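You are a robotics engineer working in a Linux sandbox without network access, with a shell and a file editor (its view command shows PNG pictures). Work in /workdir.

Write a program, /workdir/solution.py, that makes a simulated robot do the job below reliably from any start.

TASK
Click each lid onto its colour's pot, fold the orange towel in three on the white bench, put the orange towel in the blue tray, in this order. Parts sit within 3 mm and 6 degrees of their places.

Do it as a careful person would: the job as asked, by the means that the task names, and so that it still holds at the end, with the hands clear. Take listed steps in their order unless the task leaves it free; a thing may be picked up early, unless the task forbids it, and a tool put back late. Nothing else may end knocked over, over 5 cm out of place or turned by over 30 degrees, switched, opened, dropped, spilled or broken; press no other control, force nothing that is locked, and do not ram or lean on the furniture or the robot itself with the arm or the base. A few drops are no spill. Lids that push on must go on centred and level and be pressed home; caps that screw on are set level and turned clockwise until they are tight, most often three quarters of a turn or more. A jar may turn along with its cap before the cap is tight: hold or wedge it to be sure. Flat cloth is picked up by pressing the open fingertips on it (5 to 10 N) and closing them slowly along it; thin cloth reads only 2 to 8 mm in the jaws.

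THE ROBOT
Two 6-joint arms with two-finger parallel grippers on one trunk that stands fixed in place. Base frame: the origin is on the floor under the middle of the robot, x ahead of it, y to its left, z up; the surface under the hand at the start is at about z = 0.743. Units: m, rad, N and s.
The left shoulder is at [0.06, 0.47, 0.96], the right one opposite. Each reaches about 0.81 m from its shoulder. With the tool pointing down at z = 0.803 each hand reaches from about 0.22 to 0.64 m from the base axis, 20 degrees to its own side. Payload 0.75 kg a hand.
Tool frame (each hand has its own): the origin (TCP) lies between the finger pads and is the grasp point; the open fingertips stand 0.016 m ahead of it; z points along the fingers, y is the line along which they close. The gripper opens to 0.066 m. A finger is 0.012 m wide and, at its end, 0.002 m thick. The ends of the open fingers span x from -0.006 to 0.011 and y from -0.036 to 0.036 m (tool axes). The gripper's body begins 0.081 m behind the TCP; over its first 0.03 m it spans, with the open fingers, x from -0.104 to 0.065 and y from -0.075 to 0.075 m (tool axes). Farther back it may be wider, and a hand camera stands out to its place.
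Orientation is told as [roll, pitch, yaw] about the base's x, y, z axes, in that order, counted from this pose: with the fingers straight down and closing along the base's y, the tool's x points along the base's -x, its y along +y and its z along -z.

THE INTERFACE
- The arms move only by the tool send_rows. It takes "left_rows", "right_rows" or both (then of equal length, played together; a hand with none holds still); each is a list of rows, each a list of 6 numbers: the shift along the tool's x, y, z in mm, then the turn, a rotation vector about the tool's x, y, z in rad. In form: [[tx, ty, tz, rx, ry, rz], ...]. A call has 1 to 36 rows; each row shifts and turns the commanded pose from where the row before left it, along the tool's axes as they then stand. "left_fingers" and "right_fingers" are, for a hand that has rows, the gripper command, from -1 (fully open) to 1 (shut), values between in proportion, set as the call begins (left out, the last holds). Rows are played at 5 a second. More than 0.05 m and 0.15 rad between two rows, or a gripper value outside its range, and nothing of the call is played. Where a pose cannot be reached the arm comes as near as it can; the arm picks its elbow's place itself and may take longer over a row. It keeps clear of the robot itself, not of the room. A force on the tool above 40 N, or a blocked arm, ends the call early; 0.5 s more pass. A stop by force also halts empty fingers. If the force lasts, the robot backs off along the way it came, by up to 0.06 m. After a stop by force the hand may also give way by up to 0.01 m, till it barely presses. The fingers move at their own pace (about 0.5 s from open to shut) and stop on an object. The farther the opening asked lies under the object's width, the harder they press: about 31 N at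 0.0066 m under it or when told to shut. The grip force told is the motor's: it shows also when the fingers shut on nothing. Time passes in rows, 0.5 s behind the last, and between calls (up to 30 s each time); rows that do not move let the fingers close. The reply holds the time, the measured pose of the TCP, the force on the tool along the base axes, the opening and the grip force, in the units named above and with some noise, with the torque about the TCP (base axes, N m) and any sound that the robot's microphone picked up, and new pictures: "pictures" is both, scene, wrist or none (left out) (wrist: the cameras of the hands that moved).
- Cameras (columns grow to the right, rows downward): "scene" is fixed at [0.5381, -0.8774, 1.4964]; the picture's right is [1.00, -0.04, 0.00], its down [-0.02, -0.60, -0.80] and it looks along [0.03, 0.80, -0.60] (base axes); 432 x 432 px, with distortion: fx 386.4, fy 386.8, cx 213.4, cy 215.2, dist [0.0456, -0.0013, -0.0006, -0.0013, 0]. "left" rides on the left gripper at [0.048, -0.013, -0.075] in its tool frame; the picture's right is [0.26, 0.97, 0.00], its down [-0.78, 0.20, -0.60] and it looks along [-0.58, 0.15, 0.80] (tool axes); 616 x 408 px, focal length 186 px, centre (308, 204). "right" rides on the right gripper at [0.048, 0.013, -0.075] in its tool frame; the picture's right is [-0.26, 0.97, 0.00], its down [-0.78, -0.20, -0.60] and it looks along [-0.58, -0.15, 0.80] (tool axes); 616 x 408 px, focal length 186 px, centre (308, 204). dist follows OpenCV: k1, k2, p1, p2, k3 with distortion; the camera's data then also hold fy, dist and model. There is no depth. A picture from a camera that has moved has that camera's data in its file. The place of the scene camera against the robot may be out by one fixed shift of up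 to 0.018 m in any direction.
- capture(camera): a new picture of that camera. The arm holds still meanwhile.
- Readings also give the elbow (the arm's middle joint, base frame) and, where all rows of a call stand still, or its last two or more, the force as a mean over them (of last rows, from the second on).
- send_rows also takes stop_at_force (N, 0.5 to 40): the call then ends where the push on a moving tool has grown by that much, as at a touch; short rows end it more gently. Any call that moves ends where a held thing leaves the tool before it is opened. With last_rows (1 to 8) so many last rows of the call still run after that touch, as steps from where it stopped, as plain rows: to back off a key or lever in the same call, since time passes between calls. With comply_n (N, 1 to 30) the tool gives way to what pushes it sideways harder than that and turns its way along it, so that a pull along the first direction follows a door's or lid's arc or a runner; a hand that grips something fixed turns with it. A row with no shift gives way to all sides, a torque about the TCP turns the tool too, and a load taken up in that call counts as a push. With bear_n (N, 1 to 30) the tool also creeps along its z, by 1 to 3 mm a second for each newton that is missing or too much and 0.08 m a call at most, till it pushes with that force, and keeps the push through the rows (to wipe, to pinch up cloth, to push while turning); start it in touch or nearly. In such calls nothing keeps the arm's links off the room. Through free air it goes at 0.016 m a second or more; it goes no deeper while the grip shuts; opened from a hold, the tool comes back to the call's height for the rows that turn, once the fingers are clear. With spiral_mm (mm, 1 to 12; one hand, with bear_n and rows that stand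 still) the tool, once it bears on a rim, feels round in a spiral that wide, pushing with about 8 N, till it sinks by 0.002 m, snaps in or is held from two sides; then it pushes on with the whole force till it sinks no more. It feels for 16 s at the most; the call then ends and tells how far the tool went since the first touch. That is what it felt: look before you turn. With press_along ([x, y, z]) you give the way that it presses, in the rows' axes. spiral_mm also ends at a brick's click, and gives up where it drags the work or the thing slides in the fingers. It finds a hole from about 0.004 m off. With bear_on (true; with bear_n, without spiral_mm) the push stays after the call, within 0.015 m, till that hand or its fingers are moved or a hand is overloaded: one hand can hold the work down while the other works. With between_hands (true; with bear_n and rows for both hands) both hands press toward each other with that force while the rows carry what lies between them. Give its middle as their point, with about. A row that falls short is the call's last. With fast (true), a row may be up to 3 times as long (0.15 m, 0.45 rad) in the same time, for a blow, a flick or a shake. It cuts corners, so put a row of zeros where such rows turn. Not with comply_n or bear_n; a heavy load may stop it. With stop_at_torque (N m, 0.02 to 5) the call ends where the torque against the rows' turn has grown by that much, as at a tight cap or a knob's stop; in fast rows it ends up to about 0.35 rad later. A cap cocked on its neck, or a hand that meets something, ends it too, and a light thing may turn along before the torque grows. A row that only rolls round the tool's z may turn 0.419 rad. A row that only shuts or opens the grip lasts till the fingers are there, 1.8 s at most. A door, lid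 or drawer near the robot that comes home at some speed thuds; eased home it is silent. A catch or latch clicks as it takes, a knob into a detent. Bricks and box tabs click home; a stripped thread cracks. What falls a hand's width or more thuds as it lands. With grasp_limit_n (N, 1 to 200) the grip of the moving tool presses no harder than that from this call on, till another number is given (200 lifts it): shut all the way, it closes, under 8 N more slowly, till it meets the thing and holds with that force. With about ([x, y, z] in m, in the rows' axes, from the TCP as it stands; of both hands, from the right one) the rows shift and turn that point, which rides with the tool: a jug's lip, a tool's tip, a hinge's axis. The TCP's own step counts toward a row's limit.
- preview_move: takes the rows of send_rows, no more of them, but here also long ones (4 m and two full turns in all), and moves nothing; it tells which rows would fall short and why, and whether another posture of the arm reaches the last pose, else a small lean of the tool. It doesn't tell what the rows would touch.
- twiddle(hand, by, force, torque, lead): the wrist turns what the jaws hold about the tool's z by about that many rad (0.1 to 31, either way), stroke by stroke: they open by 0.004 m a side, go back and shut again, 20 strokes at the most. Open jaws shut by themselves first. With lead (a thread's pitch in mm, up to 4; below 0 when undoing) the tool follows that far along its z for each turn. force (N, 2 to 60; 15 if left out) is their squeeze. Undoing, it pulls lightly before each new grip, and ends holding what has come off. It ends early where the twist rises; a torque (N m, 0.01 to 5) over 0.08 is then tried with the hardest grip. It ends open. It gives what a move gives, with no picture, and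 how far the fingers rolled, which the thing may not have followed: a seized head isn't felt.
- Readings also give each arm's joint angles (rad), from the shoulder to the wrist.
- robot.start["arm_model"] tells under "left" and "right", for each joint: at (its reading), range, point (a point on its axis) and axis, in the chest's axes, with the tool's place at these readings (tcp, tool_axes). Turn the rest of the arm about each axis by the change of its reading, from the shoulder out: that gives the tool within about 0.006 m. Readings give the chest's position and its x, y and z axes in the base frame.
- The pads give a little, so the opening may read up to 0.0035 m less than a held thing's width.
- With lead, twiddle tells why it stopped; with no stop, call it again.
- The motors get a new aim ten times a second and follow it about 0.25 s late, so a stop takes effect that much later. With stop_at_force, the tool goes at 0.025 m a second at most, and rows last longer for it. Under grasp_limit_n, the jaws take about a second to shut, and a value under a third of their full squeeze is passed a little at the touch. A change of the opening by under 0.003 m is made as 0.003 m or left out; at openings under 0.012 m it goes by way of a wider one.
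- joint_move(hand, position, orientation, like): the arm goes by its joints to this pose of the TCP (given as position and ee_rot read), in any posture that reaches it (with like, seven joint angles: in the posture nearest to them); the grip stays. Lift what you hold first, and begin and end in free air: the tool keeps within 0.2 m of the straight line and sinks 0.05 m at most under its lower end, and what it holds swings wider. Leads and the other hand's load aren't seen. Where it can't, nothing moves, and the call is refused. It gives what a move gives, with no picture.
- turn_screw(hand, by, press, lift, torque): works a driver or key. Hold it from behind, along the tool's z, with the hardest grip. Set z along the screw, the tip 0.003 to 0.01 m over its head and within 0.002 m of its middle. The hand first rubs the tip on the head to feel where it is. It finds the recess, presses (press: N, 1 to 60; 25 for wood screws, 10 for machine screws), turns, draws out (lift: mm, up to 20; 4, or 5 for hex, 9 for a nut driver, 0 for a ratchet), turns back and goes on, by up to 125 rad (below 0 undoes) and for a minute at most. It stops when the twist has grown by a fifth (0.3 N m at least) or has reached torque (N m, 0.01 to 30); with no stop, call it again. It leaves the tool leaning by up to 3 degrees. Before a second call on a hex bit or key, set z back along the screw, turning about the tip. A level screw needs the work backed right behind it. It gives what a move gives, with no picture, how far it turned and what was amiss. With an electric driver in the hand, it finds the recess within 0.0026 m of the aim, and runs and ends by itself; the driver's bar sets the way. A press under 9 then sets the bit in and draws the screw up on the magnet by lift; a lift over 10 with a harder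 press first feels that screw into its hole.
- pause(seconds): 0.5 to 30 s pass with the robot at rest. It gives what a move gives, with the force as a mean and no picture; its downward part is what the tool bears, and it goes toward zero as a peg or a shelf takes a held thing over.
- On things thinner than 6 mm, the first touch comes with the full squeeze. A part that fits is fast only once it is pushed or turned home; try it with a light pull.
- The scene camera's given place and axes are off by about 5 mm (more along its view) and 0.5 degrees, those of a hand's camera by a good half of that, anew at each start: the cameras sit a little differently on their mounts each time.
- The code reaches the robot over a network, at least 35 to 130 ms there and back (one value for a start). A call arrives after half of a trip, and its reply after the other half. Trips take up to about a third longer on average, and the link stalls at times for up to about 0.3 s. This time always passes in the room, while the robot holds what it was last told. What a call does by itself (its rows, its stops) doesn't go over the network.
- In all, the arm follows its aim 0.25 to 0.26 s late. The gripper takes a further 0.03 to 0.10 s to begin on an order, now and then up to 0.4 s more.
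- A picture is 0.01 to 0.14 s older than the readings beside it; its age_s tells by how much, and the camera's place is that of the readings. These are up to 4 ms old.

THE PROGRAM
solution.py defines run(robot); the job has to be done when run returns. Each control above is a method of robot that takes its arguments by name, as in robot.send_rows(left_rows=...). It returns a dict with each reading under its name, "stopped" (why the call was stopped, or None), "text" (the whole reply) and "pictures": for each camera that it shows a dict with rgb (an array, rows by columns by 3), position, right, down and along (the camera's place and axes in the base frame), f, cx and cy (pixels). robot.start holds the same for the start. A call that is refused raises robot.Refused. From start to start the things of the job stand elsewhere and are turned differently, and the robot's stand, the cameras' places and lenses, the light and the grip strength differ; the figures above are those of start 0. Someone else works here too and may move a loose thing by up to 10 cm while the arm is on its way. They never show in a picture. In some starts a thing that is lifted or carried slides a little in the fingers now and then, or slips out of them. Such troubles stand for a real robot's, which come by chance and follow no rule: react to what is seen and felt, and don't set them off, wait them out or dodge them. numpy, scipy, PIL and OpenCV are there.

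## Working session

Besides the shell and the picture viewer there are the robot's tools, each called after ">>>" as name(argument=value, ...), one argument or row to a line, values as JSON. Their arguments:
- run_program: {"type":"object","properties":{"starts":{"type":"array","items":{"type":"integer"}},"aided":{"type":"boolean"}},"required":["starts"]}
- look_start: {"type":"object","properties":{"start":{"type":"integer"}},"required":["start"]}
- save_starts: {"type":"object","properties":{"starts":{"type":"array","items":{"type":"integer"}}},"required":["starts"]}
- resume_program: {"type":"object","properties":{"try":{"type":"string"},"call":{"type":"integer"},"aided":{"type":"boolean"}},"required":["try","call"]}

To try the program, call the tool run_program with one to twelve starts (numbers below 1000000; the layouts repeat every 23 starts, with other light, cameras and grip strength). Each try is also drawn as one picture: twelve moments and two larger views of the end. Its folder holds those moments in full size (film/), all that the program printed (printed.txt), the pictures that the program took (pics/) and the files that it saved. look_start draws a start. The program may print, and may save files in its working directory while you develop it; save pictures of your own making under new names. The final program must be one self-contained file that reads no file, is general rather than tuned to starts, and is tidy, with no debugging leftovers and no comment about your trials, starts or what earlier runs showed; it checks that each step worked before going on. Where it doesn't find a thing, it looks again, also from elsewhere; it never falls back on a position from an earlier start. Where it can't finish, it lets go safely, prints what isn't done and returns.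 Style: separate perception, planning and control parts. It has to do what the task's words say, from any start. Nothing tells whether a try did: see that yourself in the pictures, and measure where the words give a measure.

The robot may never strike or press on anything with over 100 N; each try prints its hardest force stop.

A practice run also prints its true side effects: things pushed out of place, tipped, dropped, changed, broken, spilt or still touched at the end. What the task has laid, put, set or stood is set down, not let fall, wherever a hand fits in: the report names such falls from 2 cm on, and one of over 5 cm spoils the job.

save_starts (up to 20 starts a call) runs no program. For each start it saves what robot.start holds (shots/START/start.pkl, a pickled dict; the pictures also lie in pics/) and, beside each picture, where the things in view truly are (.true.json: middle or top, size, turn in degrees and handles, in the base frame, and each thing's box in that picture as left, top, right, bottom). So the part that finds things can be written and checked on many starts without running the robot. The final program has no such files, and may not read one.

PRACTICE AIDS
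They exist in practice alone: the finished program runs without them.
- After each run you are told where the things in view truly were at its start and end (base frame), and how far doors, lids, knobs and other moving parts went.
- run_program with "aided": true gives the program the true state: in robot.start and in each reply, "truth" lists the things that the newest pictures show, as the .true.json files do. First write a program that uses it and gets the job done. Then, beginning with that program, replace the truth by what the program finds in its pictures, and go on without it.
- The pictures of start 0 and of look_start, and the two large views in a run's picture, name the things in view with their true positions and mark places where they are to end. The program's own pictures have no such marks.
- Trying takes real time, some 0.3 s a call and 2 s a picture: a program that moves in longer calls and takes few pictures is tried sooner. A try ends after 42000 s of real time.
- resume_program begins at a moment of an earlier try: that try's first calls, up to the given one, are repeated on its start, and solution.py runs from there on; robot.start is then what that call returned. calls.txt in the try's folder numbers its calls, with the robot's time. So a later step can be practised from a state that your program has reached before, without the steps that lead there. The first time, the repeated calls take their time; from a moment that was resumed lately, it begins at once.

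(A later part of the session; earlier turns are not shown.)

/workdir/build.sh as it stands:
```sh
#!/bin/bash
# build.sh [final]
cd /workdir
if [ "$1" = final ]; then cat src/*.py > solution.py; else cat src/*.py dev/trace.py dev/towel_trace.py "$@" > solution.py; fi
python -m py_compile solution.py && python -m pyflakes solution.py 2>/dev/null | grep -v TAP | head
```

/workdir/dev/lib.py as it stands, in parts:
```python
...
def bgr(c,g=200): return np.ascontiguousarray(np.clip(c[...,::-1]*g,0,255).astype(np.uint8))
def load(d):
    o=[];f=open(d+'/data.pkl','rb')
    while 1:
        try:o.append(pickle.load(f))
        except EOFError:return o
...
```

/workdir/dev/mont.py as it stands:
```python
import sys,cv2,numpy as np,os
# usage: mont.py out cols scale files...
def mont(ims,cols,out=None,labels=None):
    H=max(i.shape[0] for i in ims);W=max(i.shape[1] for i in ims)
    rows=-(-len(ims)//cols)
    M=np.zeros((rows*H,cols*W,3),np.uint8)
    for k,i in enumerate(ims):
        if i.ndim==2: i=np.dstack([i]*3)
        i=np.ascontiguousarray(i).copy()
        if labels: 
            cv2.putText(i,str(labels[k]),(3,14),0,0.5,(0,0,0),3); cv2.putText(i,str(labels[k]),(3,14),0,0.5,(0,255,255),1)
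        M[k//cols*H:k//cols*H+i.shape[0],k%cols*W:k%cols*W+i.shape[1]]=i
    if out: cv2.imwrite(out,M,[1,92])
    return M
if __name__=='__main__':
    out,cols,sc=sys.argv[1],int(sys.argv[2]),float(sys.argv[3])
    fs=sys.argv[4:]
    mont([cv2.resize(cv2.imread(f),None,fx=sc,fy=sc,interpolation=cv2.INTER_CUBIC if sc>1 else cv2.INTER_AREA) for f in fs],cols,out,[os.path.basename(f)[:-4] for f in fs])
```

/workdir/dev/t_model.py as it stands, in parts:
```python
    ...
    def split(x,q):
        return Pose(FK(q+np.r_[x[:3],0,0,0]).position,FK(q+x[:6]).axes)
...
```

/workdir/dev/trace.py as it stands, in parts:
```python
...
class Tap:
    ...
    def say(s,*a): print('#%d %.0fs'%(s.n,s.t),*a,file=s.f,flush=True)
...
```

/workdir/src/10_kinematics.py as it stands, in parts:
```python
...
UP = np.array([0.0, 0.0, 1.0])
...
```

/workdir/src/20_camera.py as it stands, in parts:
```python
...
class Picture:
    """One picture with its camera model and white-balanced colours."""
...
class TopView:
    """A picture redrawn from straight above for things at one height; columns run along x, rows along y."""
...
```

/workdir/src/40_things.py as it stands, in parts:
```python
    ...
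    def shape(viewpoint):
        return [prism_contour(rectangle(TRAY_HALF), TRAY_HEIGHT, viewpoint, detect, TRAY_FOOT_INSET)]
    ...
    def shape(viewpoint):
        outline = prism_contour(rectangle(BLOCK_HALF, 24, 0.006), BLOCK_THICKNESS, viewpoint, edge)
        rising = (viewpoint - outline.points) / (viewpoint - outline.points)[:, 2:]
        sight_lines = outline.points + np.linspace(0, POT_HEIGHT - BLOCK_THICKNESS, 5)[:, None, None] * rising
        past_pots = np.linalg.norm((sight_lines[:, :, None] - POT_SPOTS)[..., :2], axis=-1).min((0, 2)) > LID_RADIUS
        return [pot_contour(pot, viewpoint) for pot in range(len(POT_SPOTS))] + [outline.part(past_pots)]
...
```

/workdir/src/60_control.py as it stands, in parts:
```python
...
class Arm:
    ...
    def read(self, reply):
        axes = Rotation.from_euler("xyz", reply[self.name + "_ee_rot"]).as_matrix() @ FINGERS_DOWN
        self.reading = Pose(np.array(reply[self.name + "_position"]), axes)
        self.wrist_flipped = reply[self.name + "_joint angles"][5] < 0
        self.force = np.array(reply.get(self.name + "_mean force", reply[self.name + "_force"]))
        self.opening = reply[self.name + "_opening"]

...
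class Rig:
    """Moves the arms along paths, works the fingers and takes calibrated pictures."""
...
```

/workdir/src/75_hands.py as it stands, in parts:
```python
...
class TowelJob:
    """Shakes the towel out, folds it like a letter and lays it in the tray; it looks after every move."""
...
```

>>> run_program(
  starts=[306,122,145,168,142,134],
  aided=true,
)

```text
start 306: the program ran to its end; ended at 264 s after 203 calls; force stops 0; side effects: none; picture: runs/053_start306/film.png
truly, at the start (base frame, m): paint pot block middle [0.717, 0.225, 0.767], turned -129.0 degrees; purple pot lid middle [0.37, 0.071, 0.748], turned 36.0 degrees; green pot lid middle [0.422, 0.55, 0.748], turned 118.0 degrees; yellow pot lid middle [0.544, 0.142, 0.748], turned -178.0 degrees; red pot lid middle [0.529, 0.332, 0.748], turned -169.0 degrees; blue pot lid middle [0.433, 0.431, 0.748], turned -3.0 degrees; orange towel middle [0.559, -0.036, 0.76], its own corners [[0.465, 0.012, 0.745], [0.552, 0.046, 0.768], [0.608, 0.004, 0.74], [0.517, -0.165, 0.741]], 24% lying open; white bench top [0.605, 0.012, 0.74], turned -97.0 degrees; blue tray top [0.441, -0.34, 0.744], turned -97.0 degrees; blue tray middle [0.441, -0.34, 0.757], turned -97.0 degrees
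truly, at the end (base frame, m): paint pot block middle [0.69, 0.235, 0.767], turned -131.0 degrees; purple pot lid middle [0.768, 0.24, 0.789], turned 69.0 degrees; green pot lid middle [0.696, 0.157, 0.789], turned 68.0 degrees; yellow pot lid middle [0.685, 0.313, 0.789], turned -137.0 degrees; red pot lid middle [0.613, 0.229, 0.789], turned -180.0 degrees; blue pot lid middle [0.69, 0.235, 0.789], turned -64.0 degrees; orange towel middle [0.559, -0.036, 0.76], its own corners [[0.465, 0.012, 0.745], [0.552, 0.046, 0.768], [0.608, 0.004, 0.74], [0.517, -0.165, 0.741]], 24% lying open; white bench top [0.605, 0.012, 0.74], turned -97.0 degrees; blue tray top [0.441, -0.34, 0.744], turned -97.0 degrees; blue tray middle [0.441, -0.34, 0.757], turned -97.0 degrees

start 122: the program ran to its end; ended at 262 s after 201 calls; force stops 0; side effects: none; picture: runs/053_start122/film.png
truly, at the start (base frame, m): paint pot block middle [0.717, 0.225, 0.765], turned -129.0 degrees; purple pot lid middle [0.37, 0.072, 0.746], turned 36.0 degrees; green pot lid middle [0.421, 0.551, 0.746], turned 118.0 degrees; yellow pot lid middle [0.544, 0.143, 0.746], turned -178.0 degrees; red pot lid middle [0.528, 0.332, 0.746], turned -169.0 degrees; blue pot lid middle [0.433, 0.431, 0.746], turned -3.0 degrees; orange towel middle [0.559, -0.036, 0.759], its own corners [[0.465, 0.013, 0.744], [0.552, 0.047, 0.767], [0.608, 0.005, 0.739], [0.517, -0.164, 0.739]], 24% lying open; white bench top [0.605, 0.013, 0.738], turned -97.0 degrees; blue tray top [0.441, -0.34, 0.742], turned -97.0 degrees; blue tray middle [0.441, -0.34, 0.756], turned -97.0 degrees
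truly, at the end (base frame, m): paint pot block middle [0.685, 0.233, 0.765], turned -128.0 degrees; purple pot lid middle [0.763, 0.243, 0.787], turned 72.0 degrees; green pot lid middle [0.695, 0.156, 0.787], turned 33.0 degrees; yellow pot lid middle [0.676, 0.311, 0.787], turned 171.0 degrees; red pot lid middle [0.608, 0.224, 0.787], turned -175.0 degrees; blue pot lid middle [0.685, 0.233, 0.787], turned 27.0 degrees; orange towel middle [0.559, -0.036, 0.759], its own corners [[0.465, 0.013, 0.744], [0.552, 0.047, 0.767], [0.608, 0.005, 0.739], [0.517, -0.164, 0.739]], 24% lying open; white bench top [0.605, 0.013, 0.738], turned -97.0 degrees; blue tray top [0.441, -0.34, 0.742], turned -97.0 degrees; blue tray middle [0.441, -0.34, 0.756], turned -97.0 degrees

start 145: the program ran to its end; ended at 272 s after 215 calls; force stops 0; side effects: none; picture: runs/053_start145/film.png
truly, at the start (base frame, m): paint pot block middle [0.717, 0.225, 0.765], turned -129.0 degrees; purple pot lid middle [0.37, 0.071, 0.746], turned 36.0 degrees; green pot lid middle [0.422, 0.55, 0.746], turned 118.0 degrees; yellow pot lid middle [0.544, 0.142, 0.746], turned -178.0 degrees; red pot lid middle [0.529, 0.332, 0.746], turned -169.0 degrees; blue pot lid middle [0.433, 0.431, 0.746], turned -3.0 degrees; orange towel middle [0.559, -0.036, 0.759], its own corners [[0.465, 0.012, 0.744], [0.552, 0.046, 0.766], [0.608, 0.004, 0.739], [0.517, -0.165, 0.739]], 24% lying open; white bench top [0.605, 0.012, 0.738], turned -97.0 degrees; blue tray top [0.441, -0.34, 0.742], turned -97.0 degrees; blue tray middle [0.441, -0.34, 0.755], turned -97.0 degrees
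truly, at the end (base frame, m): paint pot block middle [0.688, 0.237, 0.765], turned -130.0 degrees; purple pot lid middle [0.765, 0.244, 0.787], turned 93.0 degrees; green pot lid middle [0.695, 0.159, 0.787], turned 72.0 degrees; yellow pot lid middle [0.68, 0.314, 0.787], turned -158.0 degrees; red pot lid middle [0.61, 0.229, 0.787], turned -178.0 degrees; blue pot lid middle [0.688, 0.237, 0.787], turned 25.0 degrees; orange towel middle [0.559, -0.036, 0.759], its own corners [[0.465, 0.012, 0.744], [0.552, 0.046, 0.766], [0.608, 0.004, 0.739], [0.517, -0.165, 0.739]], 24% lying open; white bench top [0.605, 0.012, 0.738], turned -97.0 degrees; blue tray top [0.441, -0.34, 0.742], turned -97.0 degrees; blue tray middle [0.441, -0.34, 0.755], turned -97.0 degrees

start 168: the program ran to its end; ended at 270 s after 204 calls; force stops 0; side effects: none; picture: runs/053_start168/film.png
truly, at the start (base frame, m): paint pot block middle [0.717, 0.225, 0.764], turned -129.0 degrees; purple pot lid middle [0.37, 0.072, 0.745], turned 36.0 degrees; green pot lid middle [0.421, 0.551, 0.745], turned 118.0 degrees; yellow pot lid middle [0.544, 0.143, 0.745], turned -178.0 degrees; red pot lid middle [0.528, 0.332, 0.745], turned -169.0 degrees; blue pot lid middle [0.433, 0.431, 0.745], turned -3.0 degrees; orange towel middle [0.559, -0.036, 0.758], its own corners [[0.465, 0.013, 0.743], [0.552, 0.047, 0.766], [0.608, 0.005, 0.738], [0.517, -0.164, 0.738]], 24% lying open; blue tray top [0.441, -0.34, 0.741], turned -97.0 degrees; blue tray middle [0.441, -0.34, 0.755], turned -97.0 degrees
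truly, at the end (base frame, m): paint pot block middle [0.686, 0.235, 0.764], turned -131.0 degrees; purple pot lid middle [0.764, 0.241, 0.786], turned 68.0 degrees; green pot lid middle [0.692, 0.158, 0.786], turned 75.0 degrees; yellow pot lid middle [0.68, 0.313, 0.786], turned -161.0 degrees; red pot lid middle [0.609, 0.229, 0.786], turned -178.0 degrees; blue pot lid middle [0.686, 0.235, 0.786], turned 25.0 degrees; orange towel middle [0.559, -0.036, 0.758], its own corners [[0.465, 0.013, 0.743], [0.552, 0.047, 0.766], [0.608, 0.005, 0.738], [0.517, -0.164, 0.738]], 24% lying open; white bench top [0.605, 0.013, 0.737], turned -97.0 degrees; blue tray top [0.441, -0.34, 0.741], turned -97.0 degrees; blue tray middle [0.441, -0.34, 0.755], turned -97.0 degrees

start 142: the program ran to its end; ended at 256 s after 198 calls; force stops 0; side effects: none; picture: runs/053_start142/film.png
truly, at the start (base frame, m): paint pot block middle [0.74, 0.383, 0.762], turned 101.0 degrees; purple pot lid middle [0.364, 0.132, 0.743], turned 177.0 degrees; green pot lid middle [0.468, 0.438, 0.743], turned -175.0 degrees; yellow pot lid middle [0.578, 0.199, 0.743], turned -101.0 degrees; red pot lid middle [0.462, 0.213, 0.743], turned -174.0 degrees; blue pot lid middle [0.475, 0.345, 0.743], turned -57.0 degrees; orange towel middle [0.525, -0.005, 0.754], its own corners [[0.447, 0.045, 0.736], [0.525, 0.08, 0.764], [0.601, 0.005, 0.736], [0.458, -0.092, 0.747]], 25% lying open; white bench top [0.595, 0.03, 0.735], turned -94.0 degrees; blue tray top [0.451, -0.331, 0.739], turned -94.0 degrees; blue tray middle [0.451, -0.331, 0.752], turned -94.0 degrees
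truly, at the end (base frame, m): paint pot block middle [0.728, 0.392, 0.762], turned 102.0 degrees; purple pot lid middle [0.686, 0.327, 0.784], turned -104.0 degrees; green pot lid middle [0.663, 0.435, 0.784], turned -171.0 degrees; yellow pot lid middle [0.793, 0.349, 0.784], turned -84.0 degrees; red pot lid middle [0.771, 0.457, 0.784], turned -139.0 degrees; blue pot lid middle [0.728, 0.392, 0.784], turned -9.0 degrees; orange towel middle [0.525, -0.005, 0.754], its own corners [[0.447, 0.045, 0.736], [0.525, 0.08, 0.764], [0.601, 0.005, 0.736], [0.458, -0.092, 0.747]], 25% lying open; white bench top [0.595, 0.03, 0.735], turned -94.0 degrees; blue tray top [0.451, -0.331, 0.739], turned -94.0 degrees; blue tray middle [0.451, -0.331, 0.752], turned -94.0 degrees

start 134: the program ran to its end; ended at 269 s after 207 calls; force stops 0; side effects: none; picture: runs/053_start134/film.png
truly, at the start (base frame, m): paint pot block middle [0.711, 0.432, 0.777], turned 78.0 degrees; purple pot lid middle [0.555, 0.588, 0.758], turned 20.0 degrees; green pot lid middle [0.557, 0.281, 0.758], turned -137.0 degrees; yellow pot lid middle [0.386, 0.393, 0.758], turned -159.0 degrees; red pot lid middle [0.376, 0.521, 0.758], turned 114.0 degrees; blue pot lid middle [0.466, 0.223, 0.758], turned -5.0 degrees; orange towel middle [0.536, 0.088, 0.769], its own corners [[0.435, 0.112, 0.754], [0.56, 0.201, 0.751], [0.63, 0.112, 0.751], [0.525, -0.069, 0.751]], 32% lying open; white bench top [0.603, 0.093, 0.75], turned -95.0 degrees; blue tray top [0.451, -0.265, 0.754], turned -95.0 degrees; blue tray middle [0.451, -0.265, 0.767], turned -95.0 degrees
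truly, at the end (base frame, m): paint pot block middle [0.71, 0.434, 0.777], turned 75.0 degrees; purple pot lid middle [0.643, 0.395, 0.799], turned -65.0 degrees; green pot lid middle [0.671, 0.502, 0.799], turned -115.0 degrees; yellow pot lid middle [0.749, 0.367, 0.799], turned -113.0 degrees; red pot lid middle [0.777, 0.473, 0.799], turned 60.0 degrees; blue pot lid middle [0.71, 0.434, 0.799], turned 24.0 degrees; orange towel middle [0.536, 0.088, 0.769], its own corners [[0.435, 0.112, 0.754], [0.56, 0.201, 0.751], [0.63, 0.112, 0.751], [0.525, -0.069, 0.751]], 32% lying open; white bench top [0.603, 0.093, 0.75], turned -95.0 degrees; blue tray top [0.451, -0.265, 0.754], turned -95.0 degrees; blue tray middle [0.451, -0.265, 0.767], turned -95.0 degrees
```

```bash
cd /workdir; for s in 306 122 145 168 142 134; do echo == $s $(grep -c "> press" runs/053_start$s/log.txt) $(grep -c "hook False" runs/053_start$s/log.txt); grep "slide_block \|STOP\|reach\|pop" runs/053_start$s/log.txt | cut -c1-170; done; cd dev; cat > fin.py <<'EOF'
# fin.py run : last right-hand picture of every try of a run, cropped round the towel
import sys,glob,cv2,numpy as np
from mont import mont
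ims=[];L=[]
for r in sys.argv[1].split(','):
  for d in sorted(glob.glob(f'/workdir/runs/{r}_start*')):
    f=sorted(glob.glob(d+'/pics/*_right.png'),key=lambda f:int(f.split('/')[-1].split('_')[0]))
    im=cv2.imread(f[-1]);h=cv2.cvtColor(im,cv2.COLOR_BGR2HSV)
    m=((abs(h[...,0].astype(int)-108)<10)&(h[...,1]>80)).astype(np.uint8);m=cv2.morphologyEx(m,cv2.MORPH_OPEN,np.ones((3,3)))
    n,l,st,c=cv2.connectedComponentsWithStats(m);k=1+st[1:,4].argmax();x,y,w,hh=st[k,:4]
    c=im[max(y-5,0):y+hh+5,max(x-5,0):x+w+5];s=min(380/c.shape[1],400/c.shape[0])
    ims.append(cv2.resize(c,None,fx=s,fy=s,interpolation=cv2.INTER_CUBIC));L.append(d.split('start')[-1])
mont(ims,4,'/workdir/view/a.jpg',L)
EOF
python fin.py 049
```

```text
== 306 4 0
#79 98s > slide_block [-0.114, 0.037, 0.0]
#156 199s > slide_block [0.097, -0.027, 0.0]
== 122 5 0
#43 56s > slide_block [-0.118, 0.038, 0.0]
#152 197s > slide_block [0.092, -0.025, 0.0]
== 145 5 0
#72 87s > slide_block [-0.115, 0.038, 0.0]
#167 208s > slide_block [0.096, -0.027, 0.0]
== 168 5 0
#61 79s > slide_block [-0.116, 0.037, 0.0]
#156 203s > slide_block [0.094, -0.027, 0.0]
== 142 5 0
#70 90s > slide_block [-0.106, 0.018, 0.0]
#151 192s > slide_block [0.101, -0.02, 0.0]
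== 134 5 0
#84 107s > slide_block [-0.064, -0.001, 0.0]
#160 206s > slide_block [0.057, -0.003, 0.0]
```

View /workdir/view/a.jpg

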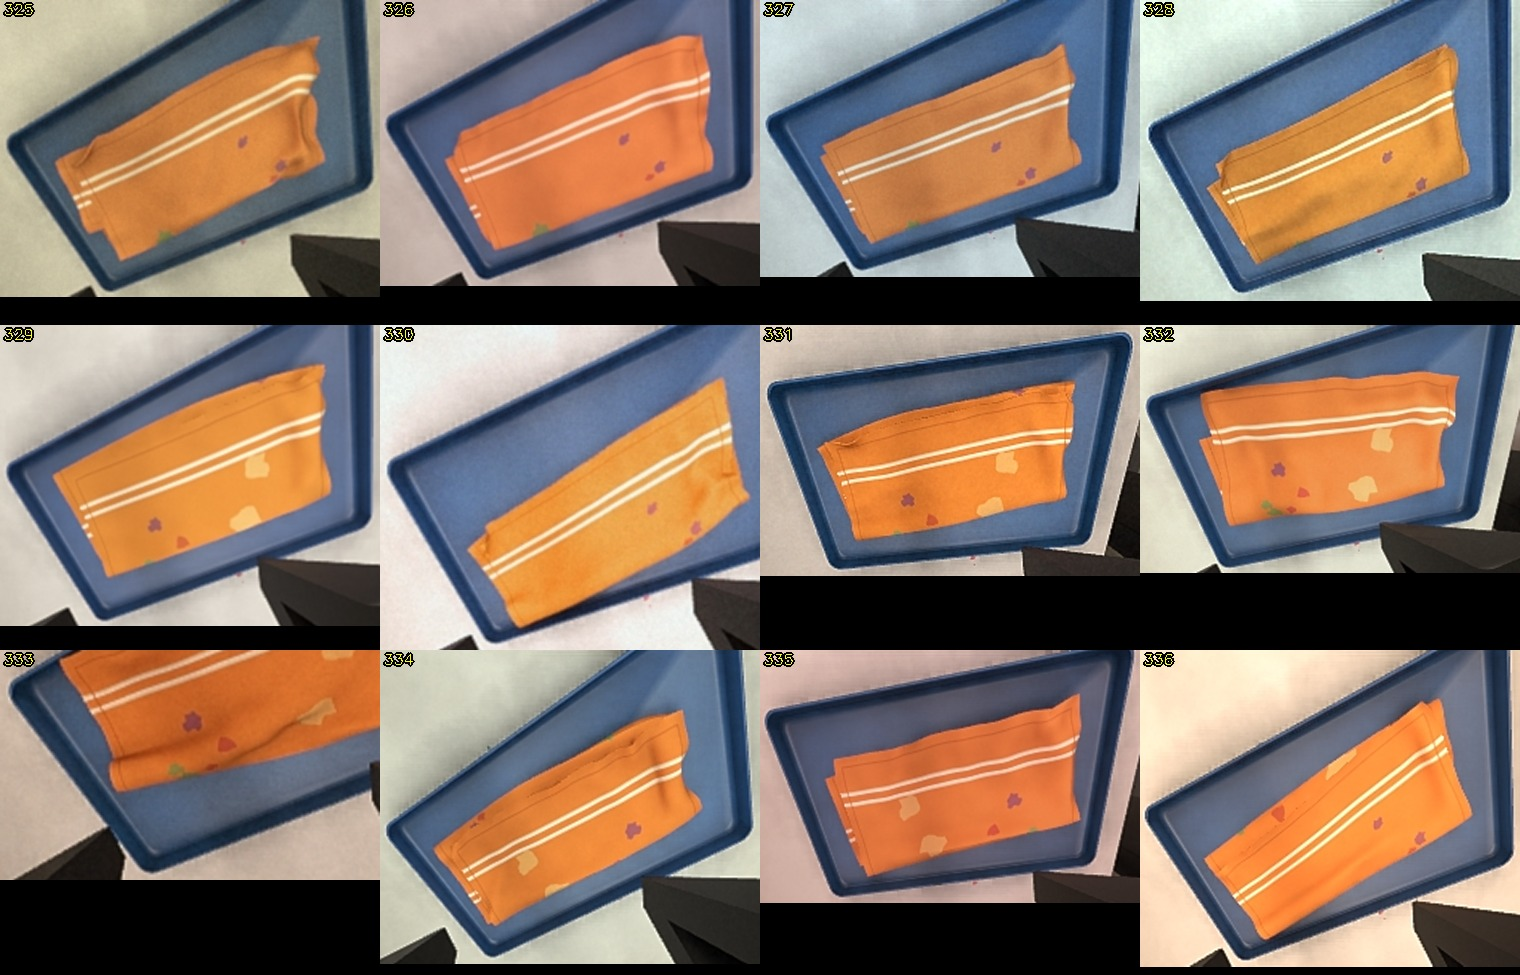

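```bash
cd /workdir; ./build.sh final; python /tmp/lint.py; cp /tmp/lint.py dev/lint.py; cp solution.py final_054.py
```

```text
(no output)
```

>>> run_program(
  starts=[337,338,339,340,341,342,343,344,345,346,347,348],
)

```text
start 337: the program ran to its end; ended at 539 s after 312 calls; force stops 0; side effects: none; picture: runs/054_start337/film.png
truly, at the start (base frame, m): paint pot block middle [0.652, 0.396, 0.772], turned -88.0 degrees; purple pot lid middle [0.553, 0.233, 0.753], turned 43.0 degrees; green pot lid middle [0.516, 0.5, 0.753], turned -170.0 degrees; yellow pot lid middle [0.607, 0.144, 0.753], turned -163.0 degrees; red pot lid middle [0.407, 0.154, 0.753], turned 180.0 degrees; blue pot lid middle [0.364, 0.589, 0.753], turned -126.0 degrees; orange towel middle [0.466, -0.015, 0.765], its own corners [[0.37, 0.037, 0.759], [0.531, 0.054, 0.746], [0.546, -0.015, 0.746], [0.401, -0.138, 0.748]], 28% lying open; white bench top [0.587, 0.017, 0.745], turned -96.0 degrees; blue tray top [0.432, -0.34, 0.749], turned -96.0 degrees; blue tray middle [0.432, -0.34, 0.763], turned -96.0 degrees
truly, at the end (base frame, m): paint pot block middle [0.658, 0.395, 0.772], turned -89.0 degrees; purple pot lid middle [0.711, 0.452, 0.794], turned 66.0 degrees; green pot lid middle [0.714, 0.342, 0.794], turned 142.0 degrees; yellow pot lid middle [0.601, 0.449, 0.794], turned -132.0 degrees; red pot lid middle [0.604, 0.339, 0.794], turned -144.0 degrees; blue pot lid middle [0.658, 0.395, 0.794], turned 148.0 degrees; orange towel middle [0.432, -0.34, 0.753], its own corners [[0.296, -0.283, 0.756], [0.572, -0.3, 0.763], [0.568, -0.421, 0.75], [0.28, -0.394, 0.756]], 36% lying open; white bench top [0.587, 0.017, 0.745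], turned -96.0 degrees; blue tray top [0.432, -0.34, 0.749], turned -96.0 degrees; blue tray middle [0.432, -0.34, 0.763], turned -96.0 degrees

start 338: the program ran to its end; ended at 428 s after 271 calls; force stops 0; side effects: none; picture: runs/054_start338/film.png
truly, at the start (base frame, m): paint pot block middle [0.665, 0.34, 0.768], turned 72.0 degrees; purple pot lid middle [0.447, 0.333, 0.749], turned -172.0 degrees; green pot lid middle [0.376, 0.488, 0.749], turned -89.0 degrees; yellow pot lid middle [0.305, 0.178, 0.749], turned -7.0 degrees; red pot lid middle [0.439, 0.205, 0.749], turned 40.0 degrees; blue pot lid middle [0.461, 0.461, 0.749], turned 88.0 degrees; orange towel middle [0.433, 0.044, 0.76], its own corners [[0.346, 0.049, 0.742], [0.46, 0.143, 0.742], [0.52, 0.077, 0.742], [0.426, -0.099, 0.743]], 29% lying open; white bench top [0.584, 0.079, 0.741], turned -92.0 degrees; blue tray top [0.453, -0.287, 0.745], turned -92.0 degrees; blue tray middle [0.453, -0.287, 0.759], turned -92.0 degrees
truly, at the end (base frame, m): paint pot block middle [0.671, 0.339, 0.768], turned 70.0 degrees; purple pot lid middle [0.601, 0.307, 0.79], turned -172.0 degrees; green pot lid middle [0.639, 0.41, 0.79], turned -99.0 degrees; yellow pot lid middle [0.704, 0.269, 0.79], turned 71.0 degrees; red pot lid middle [0.742, 0.372, 0.79], turned 98.0 degrees; blue pot lid middle [0.671, 0.339, 0.79], turned 108.0 degrees; orange towel middle [0.453, -0.291, 0.75], its own corners [[0.311, -0.253, 0.753], [0.583, -0.238, 0.747], [0.595, -0.367, 0.746], [0.312, -0.347, 0.762]], 37% lying open; white bench top [0.584, 0.079, 0.741], turned -92.0 degrees; blue tray top [0.453, -0.287, 0.745], turned -92.0 degrees; blue tray middle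 [0.453, -0.287, 0.759], turned -92.0 degrees

start 339: the program ran to its end; ended at 408 s after 258 calls; force stops 0; side effects: none; picture: runs/054_start339/film.png
truly, at the start (base frame, m): paint pot block middle [0.634, 0.457, 0.762], turned -110.0 degrees; purple pot lid middle [0.487, 0.587, 0.743], turned -149.0 degrees; green pot lid middle [0.352, 0.141, 0.743], turned 144.0 degrees; yellow pot lid middle [0.555, 0.301, 0.743], turned -118.0 degrees; red pot lid middle [0.316, 0.473, 0.743], turned 7.0 degrees; blue pot lid middle [0.383, 0.362, 0.743], turned -23.0 degrees; orange towel middle [0.468, 0.051, 0.753], its own corners [[0.375, 0.087, 0.736], [0.514, 0.142, 0.736], [0.546, 0.079, 0.736], [0.403, -0.088, 0.738]], 29% lying open; white bench top [0.582, 0.085, 0.735], turned -95.0 degrees; blue tray top [0.431, -0.273, 0.739], turned -95.0 degrees; blue tray middle [0.431, -0.273, 0.753], turned -95.0 degrees
truly, at the end (base frame, m): paint pot block middle [0.638, 0.457, 0.762], turned -110.0 degrees; purple pot lid middle [0.708, 0.49, 0.784], turned -132.0 degrees; green pot lid middle [0.671, 0.386, 0.784], turned -176.0 degrees; yellow pot lid middle [0.605, 0.527, 0.784], turned -95.0 degrees; red pot lid middle [0.567, 0.424, 0.784], turned -2.0 degrees; blue pot lid middle [0.638, 0.457, 0.784], turned -6.0 degrees; orange towel middle [0.448, -0.27, 0.746], its own corners [[0.296, -0.232, 0.74], [0.58, -0.264, 0.742], [0.577, -0.361, 0.752], [0.301, -0.323, 0.747]], 38% lying open; white bench top [0.582, 0.085, 0.735], turned -95.0 degrees; blue tray top [0.431, -0.273, 0.739], turned -95.0 degrees; blue tray middle [0.431, -0.273, 0.753], turned -95.0 degrees

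start 340: the program ran to its end; ended at 754 s after 394 calls; force stops 0; side effects: none; picture: runs/054_start340/film.png
truly, at the start (base frame, m): paint pot block middle [0.615, 0.428, 0.767], turned -179.0 degrees; purple pot lid middle [0.409, 0.281, 0.748], turned 98.0 degrees; green pot lid middle [0.605, 0.119, 0.748], turned 22.0 degrees; yellow pot lid middle [0.404, 0.196, 0.748], turned -47.0 degrees; red pot lid middle [0.266, 0.208, 0.748], turned 161.0 degrees; blue pot lid middle [0.364, 0.406, 0.748], turned 166.0 degrees; orange towel middle [0.514, -0.018, 0.759], its own corners [[0.426, 0.039, 0.742], [0.574, 0.061, 0.741], [0.593, -0.016, 0.741], [0.448, -0.148, 0.742]], 28% lying open; blue tray top [0.405, -0.348, 0.744], turned -96.0 degrees; blue tray middle [0.405, -0.348, 0.757], turned -96.0 degrees
truly, at the end (base frame, m): paint pot block middle [0.616, 0.428, 0.767], turned -179.0 degrees; purple pot lid middle [0.672, 0.374, 0.789], turned 120.0 degrees; green pot lid middle [0.562, 0.372, 0.789], turned 15.0 degrees; yellow pot lid middle [0.67, 0.484, 0.789], turned -7.0 degrees; red pot lid middle [0.56, 0.482, 0.789], turned -146.0 degrees; blue pot lid middle [0.616, 0.428, 0.789], turned -179.0 degrees; orange towel middle [0.401, -0.361, 0.748], its own corners [[0.273, -0.296, 0.765], [0.544, -0.341, 0.746], [0.532, -0.446, 0.752], [0.253, -0.39, 0.754]], 34% lying open; white bench top [0.562, 0.007, 0.74], turned -96.0 degrees; blue tray top [0.405, -0.348, 0.744], turned -96.0 degrees; blue tray middle [0.405, -0.348, 0.757], turned -96.0 degrees

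start 341: the program ran to its end; ended at 704 s after 385 calls; force stops 0; side effects: none; picture: runs/054_start341/film.png
truly, at the start (base frame, m): paint pot block middle [0.711, 0.432, 0.774], turned 78.0 degrees; purple pot lid middle [0.555, 0.588, 0.755], turned 20.0 degrees; green pot lid middle [0.557, 0.281, 0.755], turned -137.0 degrees; yellow pot lid middle [0.386, 0.393, 0.755], turned -159.0 degrees; red pot lid middle [0.376, 0.521, 0.755], turned 114.0 degrees; blue pot lid middle [0.466, 0.223, 0.755], turned -5.0 degrees; orange towel middle [0.536, 0.088, 0.767], its own corners [[0.435, 0.112, 0.751], [0.56, 0.201, 0.748], [0.63, 0.112, 0.748], [0.525, -0.069, 0.748]], 32% lying open; white bench top [0.603, 0.093, 0.747], turned -95.0 degrees; blue tray top [0.451, -0.265, 0.751], turned -95.0 degrees; blue tray middle [0.451, -0.265, 0.765], turned -95.0 degrees
truly, at the end (base frame, m): paint pot block middle [0.706, 0.433, 0.774], turned 78.0 degrees; purple pot lid middle [0.64, 0.391, 0.796], turned -1.0 degrees; green pot lid middle [0.663, 0.498, 0.796], turned -114.0 degrees; yellow pot lid middle [0.748, 0.368, 0.796], turned -111.0 degrees; red pot lid middle [0.771, 0.475, 0.796], turned 154.0 degrees; blue pot lid middle [0.706, 0.433, 0.796], turned 25.0 degrees; orange towel middle [0.457, -0.271, 0.757], its own corners [[0.617, -0.247, 0.769], [0.351, -0.227, 0.764], [0.311, -0.338, 0.754], [0.587, -0.322, 0.761]], 34% lying open; white bench top [0.603, 0.093, 0.747], turned -95.0 degrees; blue tray top [0.451, -0.265, 0.751], turned -95.0 degrees; blue tray middle [0.451, -0.265, 0.765], turned -95.0 degrees

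start 342: the program ran to its end; ended at 6099 s after 2804 calls; force stops 11, the hardest at 49 N; side effects: none; picture: runs/054_start342/film.png
truly, at the start (base frame, m): paint pot block middle [0.645, 0.388, 0.767], turned -6.0 degrees; purple pot lid middle [0.294, 0.403, 0.748], turned -120.0 degrees; green pot lid middle [0.351, 0.296, 0.748], turned -63.0 degrees; yellow pot lid middle [0.286, 0.191, 0.748], turned 69.0 degrees; red pot lid middle [0.497, 0.164, 0.748], turned 40.0 degrees; blue pot lid middle [0.448, 0.502, 0.748], turned -178.0 degrees; orange towel middle [0.409, 0.006, 0.758], its own corners [[0.313, 0.03, 0.741], [0.443, 0.102, 0.741], [0.494, 0.029, 0.741], [0.366, -0.137, 0.742]], 29% lying open; white bench top [0.568, 0.061, 0.74], turned -91.0 degrees; blue tray top [0.444, -0.307, 0.744], turned -91.0 degrees; blue tray middle [0.444, -0.307, 0.757], turned -91.0 degrees
truly, at the end (base frame, m): paint pot block middle [0.656, 0.386, 0.767], turned -5.0 degrees; purple pot lid middle [0.606, 0.446, 0.789], turned -106.0 degrees; green pot lid middle [0.715, 0.436, 0.789], turned 8.0 degrees; yellow pot lid middle [0.596, 0.336, 0.789], turned 106.0 degrees; red pot lid middle [0.706, 0.327, 0.789], turned 70.0 degrees; blue pot lid middle [0.656, 0.386, 0.789], turned 171.0 degrees; orange towel middle [0.412, 0.101, 0.75], its own corners [[0.383, 0.312, 0.741], [0.4, 0.155, 0.741], [0.414, -0.109, 0.755], [0.442, 0.053, 0.744]], 33% lying open; white bench top [0.568, 0.061, 0.74], turned -91.0 degrees; blue tray top [0.444, -0.311, 0.744], turned -90.0 degrees; blue tray middle [0.444, -0.311, 0.757], turned -90.0 degrees
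Not done: fold the towel in three and put it in the tray (the towel could not be folded).

start 343: the program ran to its end; ended at 643 s after 352 calls; force stops 0; side effects: none; picture: runs/054_start343/film.png
truly, at the start (base frame, m): paint pot block middle [0.522, 0.352, 0.759], turned 14.0 degrees; purple pot lid middle [0.339, 0.204, 0.74], turned 35.0 degrees; green pot lid middle [0.445, 0.537, 0.74], turned 0.0 degrees; yellow pot lid middle [0.382, 0.077, 0.74], turned 151.0 degrees; red pot lid middle [0.606, 0.102, 0.74], turned 86.0 degrees; blue pot lid middle [0.353, 0.345, 0.74], turned -86.0 degrees; orange towel middle [0.534, 0.028, 0.75], its own corners [[0.438, 0.05, 0.733], [0.579, 0.116, 0.733], [0.619, 0.038, 0.733], [0.509, -0.107, 0.737]], 28% lying open; white bench top [0.631, 0.0, 0.732], turned -93.0 degrees; blue tray top [0.492, -0.363, 0.736], turned -93.0 degrees
truly, at the end (base frame, m): paint pot block middle [0.524, 0.351, 0.759], turned 15.0 degrees; purple pot lid middle [0.457, 0.39, 0.781], turned 71.0 degrees; green pot lid middle [0.563, 0.418, 0.781], turned 76.0 degrees; yellow pot lid middle [0.485, 0.284, 0.781], turned -180.0 degrees; red pot lid middle [0.591, 0.312, 0.781], turned 76.0 degrees; blue pot lid middle [0.524, 0.351, 0.781], turned -76.0 degrees; orange towel middle [0.498, -0.363, 0.741], its own corners [[0.347, -0.419, 0.751], [0.625, -0.435, 0.753], [0.646, -0.317, 0.751], [0.368, -0.31, 0.744]], 35% lying open; white bench top [0.631, 0.0, 0.732], turned -93.0 degrees; blue tray top [0.492, -0.363, 0.736], turned -93.0 degrees; blue tray middle [0.492, -0.363, 0.75], turned -93.0 degrees

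start 344: the program ran to its end; ended at 719 s after 373 calls; force stops 0; side effects: none; picture: runs/054_start344/film.png
truly, at the start (base frame, m): paint pot block middle [0.578, 0.715, 0.777], turned 160.0 degrees; purple pot lid middle [0.313, 0.555, 0.758], turned -96.0 degrees; green pot lid middle [0.355, 0.851, 0.758], turned 125.0 degrees; yellow pot lid middle [0.385, 0.576, 0.758], turned -86.0 degrees; red pot lid middle [0.585, 0.513, 0.758], turned 170.0 degrees; blue pot lid middle [0.379, 0.759, 0.758], turned -20.0 degrees; orange towel middle [0.548, 0.26, 0.769], its own corners [[0.463, 0.331, 0.751], [0.61, 0.33, 0.751], [0.618, 0.253, 0.751], [0.489, 0.138, 0.751]], 26% lying open; white bench top [0.599, 0.323, 0.75], turned -88.0 degrees; blue tray top [0.491, -0.051, 0.754], turned -88.0 degrees; blue tray middle [0.491, -0.051, 0.767], turned -88.0 degrees
truly, at the end (base frame, m): paint pot block middle [0.578, 0.715, 0.777], turned 160.0 degrees; purple pot lid middle [0.611, 0.644, 0.799], turned -95.0 degrees; green pot lid middle [0.508, 0.683, 0.799], turned 42.0 degrees; yellow pot lid middle [0.649, 0.747, 0.799], turned -34.0 degrees; red pot lid middle [0.546, 0.786, 0.799], turned -175.0 degrees; blue pot lid middle [0.578, 0.715, 0.799], turned -36.0 degrees; orange towel middle [0.488, -0.051, 0.759], its own corners [[0.347, -0.034, 0.762], [0.606, 0.01, 0.768], [0.638, -0.077, 0.761], [0.355, -0.113, 0.777]], 33% lying open; white bench top [0.599, 0.323, 0.75], turned -88.0 degrees; blue tray top [0.483, -0.049, 0.754], turned -85.0 degrees; yellow t-shirt middle [0.562, -0.783, 0.752], its own corners (two of the hem, then the upper outer ends) [[0.325, -0.624, 0.751], [0.336, -0.957, 0.752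], [0.685, -1.031, 0.753], [0.668, -0.527, 0.753]], the middle of its top edge [0.765, -0.776, 0.751], 100% lying open

start 345: the program ran to its end; ended at 422 s after 260 calls; force stops 1, the hardest at 42 N; side effects: none; picture: runs/054_start345/film.png
truly, at the start (base frame, m): paint pot block middle [0.593, 0.523, 0.769], turned -75.0 degrees; purple pot lid middle [0.416, 0.462, 0.75], turned -50.0 degrees; green pot lid middle [0.327, 0.465, 0.75], turned -26.0 degrees; yellow pot lid middle [0.294, 0.317, 0.75], turned -70.0 degrees; red pot lid middle [0.44, 0.262, 0.75], turned -49.0 degrees; blue pot lid middle [0.326, 0.645, 0.75], turned -100.0 degrees; orange towel middle [0.41, 0.078, 0.763], its own corners [[0.346, 0.13, 0.743], [0.428, 0.164, 0.768], [0.502, 0.103, 0.743], [0.349, -0.019, 0.743]], 22% lying open; white bench top [0.574, 0.157, 0.742], turned -89.0 degrees; blue tray top [0.46, -0.215, 0.746], turned -89.0 degrees; blue tray middle [0.46, -0.215, 0.759], turned -89.0 degrees
truly, at the end (base frame, m): paint pot block middle [0.594, 0.523, 0.769], turned -75.0 degrees; purple pot lid middle [0.632, 0.59, 0.791], turned -45.0 degrees; green pot lid middle [0.661, 0.484, 0.791], turned -9.0 degrees; yellow pot lid middle [0.526, 0.562, 0.791], turned -13.0 degrees; red pot lid middle [0.555, 0.456, 0.791], turned -25.0 degrees; blue pot lid middle [0.594, 0.523, 0.791], turned -127.0 degrees; orange towel middle [0.458, -0.219, 0.75], its own corners [[0.312, -0.208, 0.75], [0.582, -0.144, 0.757], [0.609, -0.261, 0.753], [0.323, -0.277, 0.764]], 35% lying open; white bench top [0.574, 0.157, 0.742], turned -89.0 degrees; blue tray top [0.46, -0.215, 0.746], turned -89.0 degrees; blue tray middle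 [0.46, -0.215, 0.759], turned -89.0 degrees

start 346: the program ran to its end; ended at 1530 s after 699 calls; force stops 0; side effects: none; picture: runs/054_start346/film.png
truly, at the start (base frame, m): paint pot block middle [0.583, 0.497, 0.759], turned 120.0 degrees; purple pot lid middle [0.535, 0.299, 0.74], turned -33.0 degrees; green pot lid middle [0.413, 0.479, 0.74], turned 127.0 degrees; yellow pot lid middle [0.374, 0.105, 0.74], turned 80.0 degrees; red pot lid middle [0.375, 0.264, 0.74], turned 160.0 degrees; blue pot lid middle [0.318, 0.378, 0.74], turned 107.0 degrees; orange towel middle [0.507, 0.032, 0.752], its own corners [[0.406, 0.058, 0.733], [0.479, 0.111, 0.76], [0.579, 0.072, 0.733], [0.485, -0.117, 0.733]], 25% lying open; white bench top [0.602, 0.08, 0.732], turned -88.0 degrees; blue tray top [0.494, -0.294, 0.736], turned -88.0 degrees; blue tray middle [0.494, -0.294, 0.749], turned -88.0 degrees
truly, at the end (base frame, m): paint pot block middle [0.586, 0.498, 0.759], turned 120.0 degrees; purple pot lid middle [0.566, 0.423, 0.781], turned -20.0 degrees; green pot lid middle [0.511, 0.518, 0.781], turned 132.0 degrees; yellow pot lid middle [0.661, 0.477, 0.781], turned 129.0 degrees; red pot lid middle [0.607, 0.573, 0.781], turned -156.0 degrees; blue pot lid middle [0.586, 0.498, 0.781], turned 131.0 degrees; orange towel middle [0.488, -0.291, 0.741], its own corners [[0.344, -0.261, 0.741], [0.629, -0.233, 0.739], [0.635, -0.323, 0.743], [0.364, -0.363, 0.746]], 35% lying open; white bench top [0.602, 0.08, 0.732], turned -88.0 degrees; blue tray top [0.494, -0.294, 0.736], turned -88.0 degrees; blue tray middle [0.494, -0.294, 0.749], turned -88.0 degrees

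start 347: the program ran to its end; ended at 810 s after 403 calls; force stops 0; side effects: none; picture: runs/054_start347/film.png
truly, at the start (base frame, m): paint pot block middle [0.54, 0.273, 0.769], turned -91.0 degrees; purple pot lid middle [0.508, 0.126, 0.75], turned -103.0 degrees; green pot lid middle [0.362, 0.265, 0.75], turned 30.0 degrees; yellow pot lid middle [0.417, 0.475, 0.75], turned 159.0 degrees; red pot lid middle [0.33, 0.155, 0.75], turned 84.0 degrees; blue pot lid middle [0.35, 0.382, 0.75], turned 164.0 degrees; orange towel middle [0.487, -0.022, 0.759], its own corners [[0.399, 0.019, 0.743], [0.537, 0.068, 0.743], [0.558, 0.0, 0.743], [0.423, -0.143, 0.743]], 27% lying open; white bench top [0.572, 0.022, 0.742], turned -94.0 degrees; blue tray top [0.426, -0.339, 0.746], turned -94.0 degrees; blue tray middle [0.426, -0.339, 0.759], turned -94.0 degrees
truly, at the end (base frame, m): paint pot block middle [0.541, 0.273, 0.769], turned -91.0 degrees; purple pot lid middle [0.597, 0.328, 0.791], turned -85.0 degrees; green pot lid middle [0.595, 0.218, 0.791], turned 38.0 degrees; yellow pot lid middle [0.487, 0.329, 0.791], turned 140.0 degrees; red pot lid middle [0.485, 0.219, 0.791], turned 102.0 degrees; blue pot lid middle [0.541, 0.273, 0.791], turned 152.0 degrees; orange towel middle [0.431, -0.339, 0.75], its own corners [[0.279, -0.398, 0.752], [0.567, -0.411, 0.76], [0.578, -0.295, 0.756], [0.305, -0.278, 0.751]], 36% lying open; white bench top [0.572, 0.022, 0.742], turned -94.0 degrees; blue tray top [0.426, -0.339, 0.746], turned -94.0 degrees; blue tray middle [0.426, -0.339, 0.759], turned -94.0 degrees

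start 348: the program ran to its end; ended at 1231 s after 584 calls; force stops 0; side effects: none; picture: runs/054_start348/film.png
truly, at the start (base frame, m): paint pot block middle [0.644, 0.385, 0.761], turned -5.0 degrees; purple pot lid middle [0.312, 0.242, 0.742], turned 24.0 degrees; green pot lid middle [0.449, 0.458, 0.742], turned 62.0 degrees; yellow pot lid middle [0.355, 0.417, 0.742], turned -38.0 degrees; red pot lid middle [0.467, 0.259, 0.742], turned 123.0 degrees; blue pot lid middle [0.371, 0.559, 0.742], turned -52.0 degrees; orange towel middle [0.475, 0.085, 0.753], its own corners [[0.388, 0.092, 0.735], [0.488, 0.17, 0.77], [0.559, 0.128, 0.735], [0.499, -0.05, 0.736]], 28% lying open; white bench top [0.573, 0.055, 0.734], turned -91.0 degrees; blue tray top [0.449, -0.314, 0.738], turned -91.0 degrees; blue tray middle [0.449, -0.314, 0.751], turned -91.0 degrees
truly, at the end (base frame, m): paint pot block middle [0.654, 0.382, 0.761], turned -4.0 degrees; purple pot lid middle [0.603, 0.441, 0.783], turned 60.0 degrees; green pot lid middle [0.713, 0.433, 0.783], turned 108.0 degrees; yellow pot lid middle [0.595, 0.331, 0.783], turned -44.0 degrees; red pot lid middle [0.705, 0.323, 0.783], turned -178.0 degrees; blue pot lid middle [0.654, 0.382, 0.783], turned -76.0 degrees; orange towel middle [0.446, -0.317, 0.744], its own corners [[0.589, -0.384, 0.749], [0.325, -0.369, 0.749], [0.309, -0.269, 0.755], [0.578, -0.302, 0.741]], 33% lying open; white bench top [0.573, 0.055, 0.734], turned -91.0 degrees; blue tray top [0.449, -0.314, 0.738], turned -91.0 degrees; blue tray middle [0.449, -0.314, 0.751], turned -91.0 degrees
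```

```bash
cd /workdir; cd dev; cat > scn.py <<'EOF'
# scn.py try first count : scene pictures as top views
import sys;exec(open('/workdir/dev/lib.py').read())
d='/workdir/runs/'+sys.argv[1];a,n=int(sys.argv[2]),int(sys.argv[3]);cell=float(sys.argv[4]) if len(sys.argv)>4 else .006
fs=sorted(glob.glob(d+'/pics/*_scene.png'),key=lambda f:int(f.split('/')[-1].split('_')[0]));print(len(fs))
def loadpic(f,white=None):
    j=json.load(open(f[:-4]+'.json'));j=j.get('camera',j) if isinstance(j.get('camera'),dict) else j;j['rgb']=cv2.imread(f)[...,::-1];return Picture(j,white)
ims=[];L=[]
for k,f in list(enumerate(fs))[a:a+n]:
    P=loadpic(f);v=TopView(P,.745,(.17,-.44),(.8,.36),cell);ims.append(bgr(v.colour)[::-1]);L.append(str(k))
mont(ims,int(1560/ims[0].shape[1]),'/workdir/view/a.jpg',L)
EOF
cat ../runs/054_start342/pics/001_scene.json | head -c 600; python scn.py 054_start342 0 98
```

```text
{"position": [0.5822, -0.8587, 1.6464], "right": [0.9951, 0.0993, 0.0], "down": [0.0737, -0.7382, -0.6705], "along": [-0.0666, 0.6672, -0.7419], "f": 374.6, "cx": 213.4, "cy": 215.2, "fy": 375.0, "dist": [0.0456, -0.0013, -0.0006, -0.0013, 0], "model": "radial", "age_s": 0.091}175
```

View /workdir/view/a.jpg

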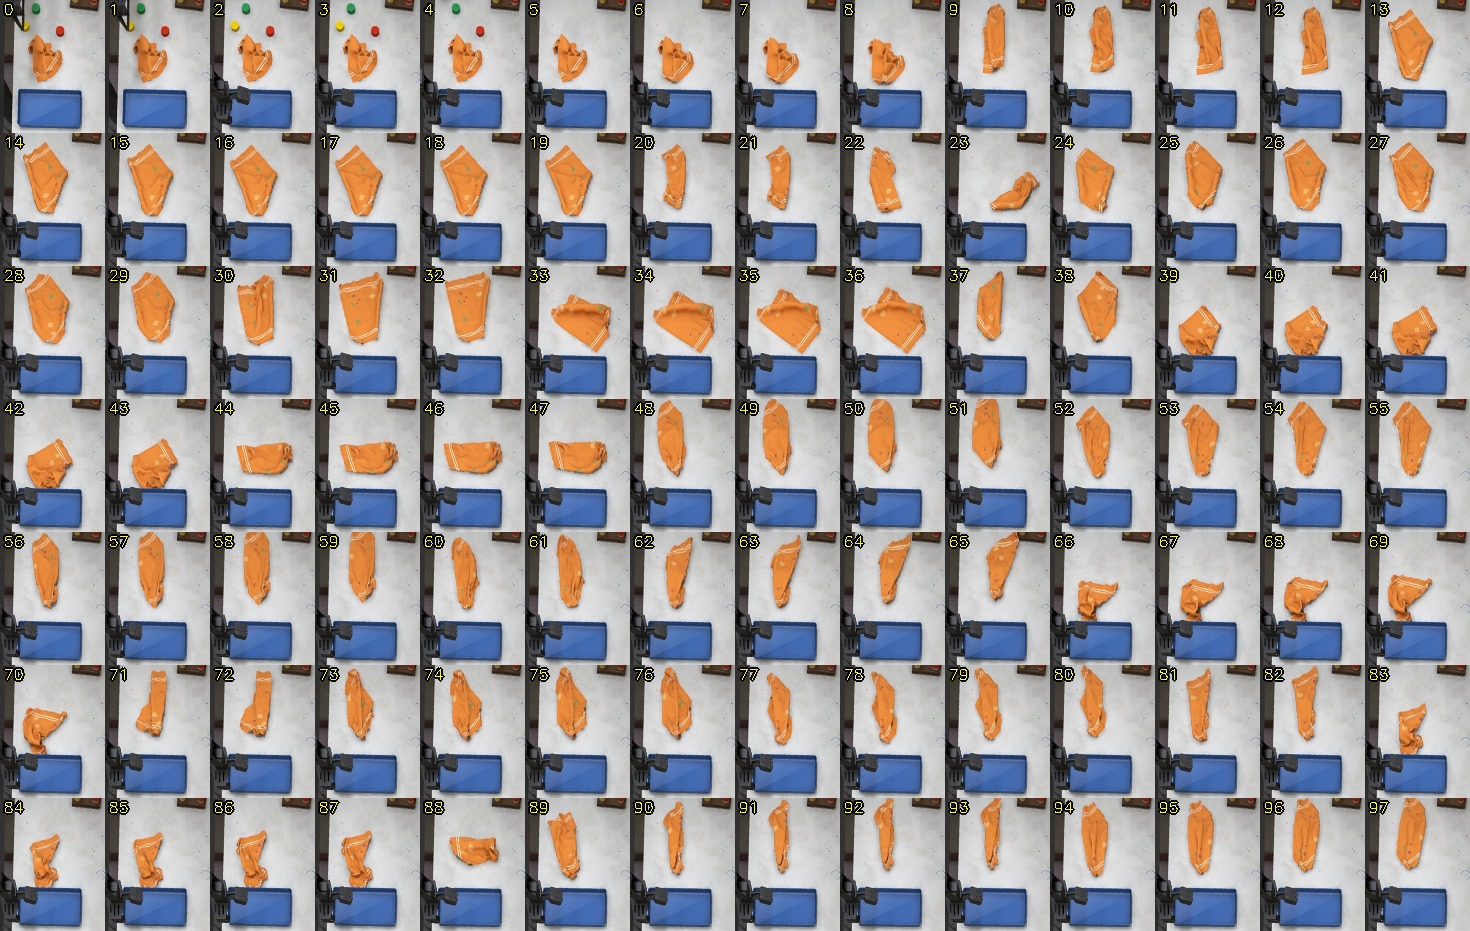

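```bash
cd /workdir; cat > dev/exp15.py <<'EOF'
TowelJob.MOVES=9
VARY={'x':1}
_g0=Rig.grip
def _grip(s,arms,opening,*a,**k):
    arms=list(arms);b=[(x.name[0],((x.tip-UP*s.survey.bench_z)*1000).round(1).tolist(),x.force.tolist()) for x in arms]
    r=_g0(s,arms,opening,*a,**k)
    if opening==0: TAP.say('GRIP',b,'->',[(x.name[0],x.opening,((x.tip-UP*s.survey.bench_z)*1000).round(1).tolist(),x.force.tolist(),TAP.last[x.name+'_finger_force']) for x in arms],'bench',s.survey.bench_z,[(np.degrees(x.errors[:6]).round(1),x.errors[6:]) for x in arms])
    return r
Rig.grip=_grip
EOF
./build.sh dev/exp15.py; cd dev; python scn.py 054_start342 98 98; cp ../view/a.jpg ../view/b.jpg; cd ../runs/054_start342/pics; ls *.png | sort -n | head -24 | tr '\n' ' '; python ../../../dev/mont.py /workdir/view/a.jpg 4 0.62 $(ls *.png | sort -n | head -12)
```

```text
175
000_left.png 000_right.png 000_scene.png 001_scene.png 003_left.png 004_right.png 005_right.png 006_scene.png 008_right.png 009_left.png 013_left.png 014_left.png 015_scene.png 017_left.png 020_left.png 025_left.png 030_left.png 044_left.png 056_left.png 058_left.png 059_left.png 060_scene.png 062_left.png 065_left.png 
```

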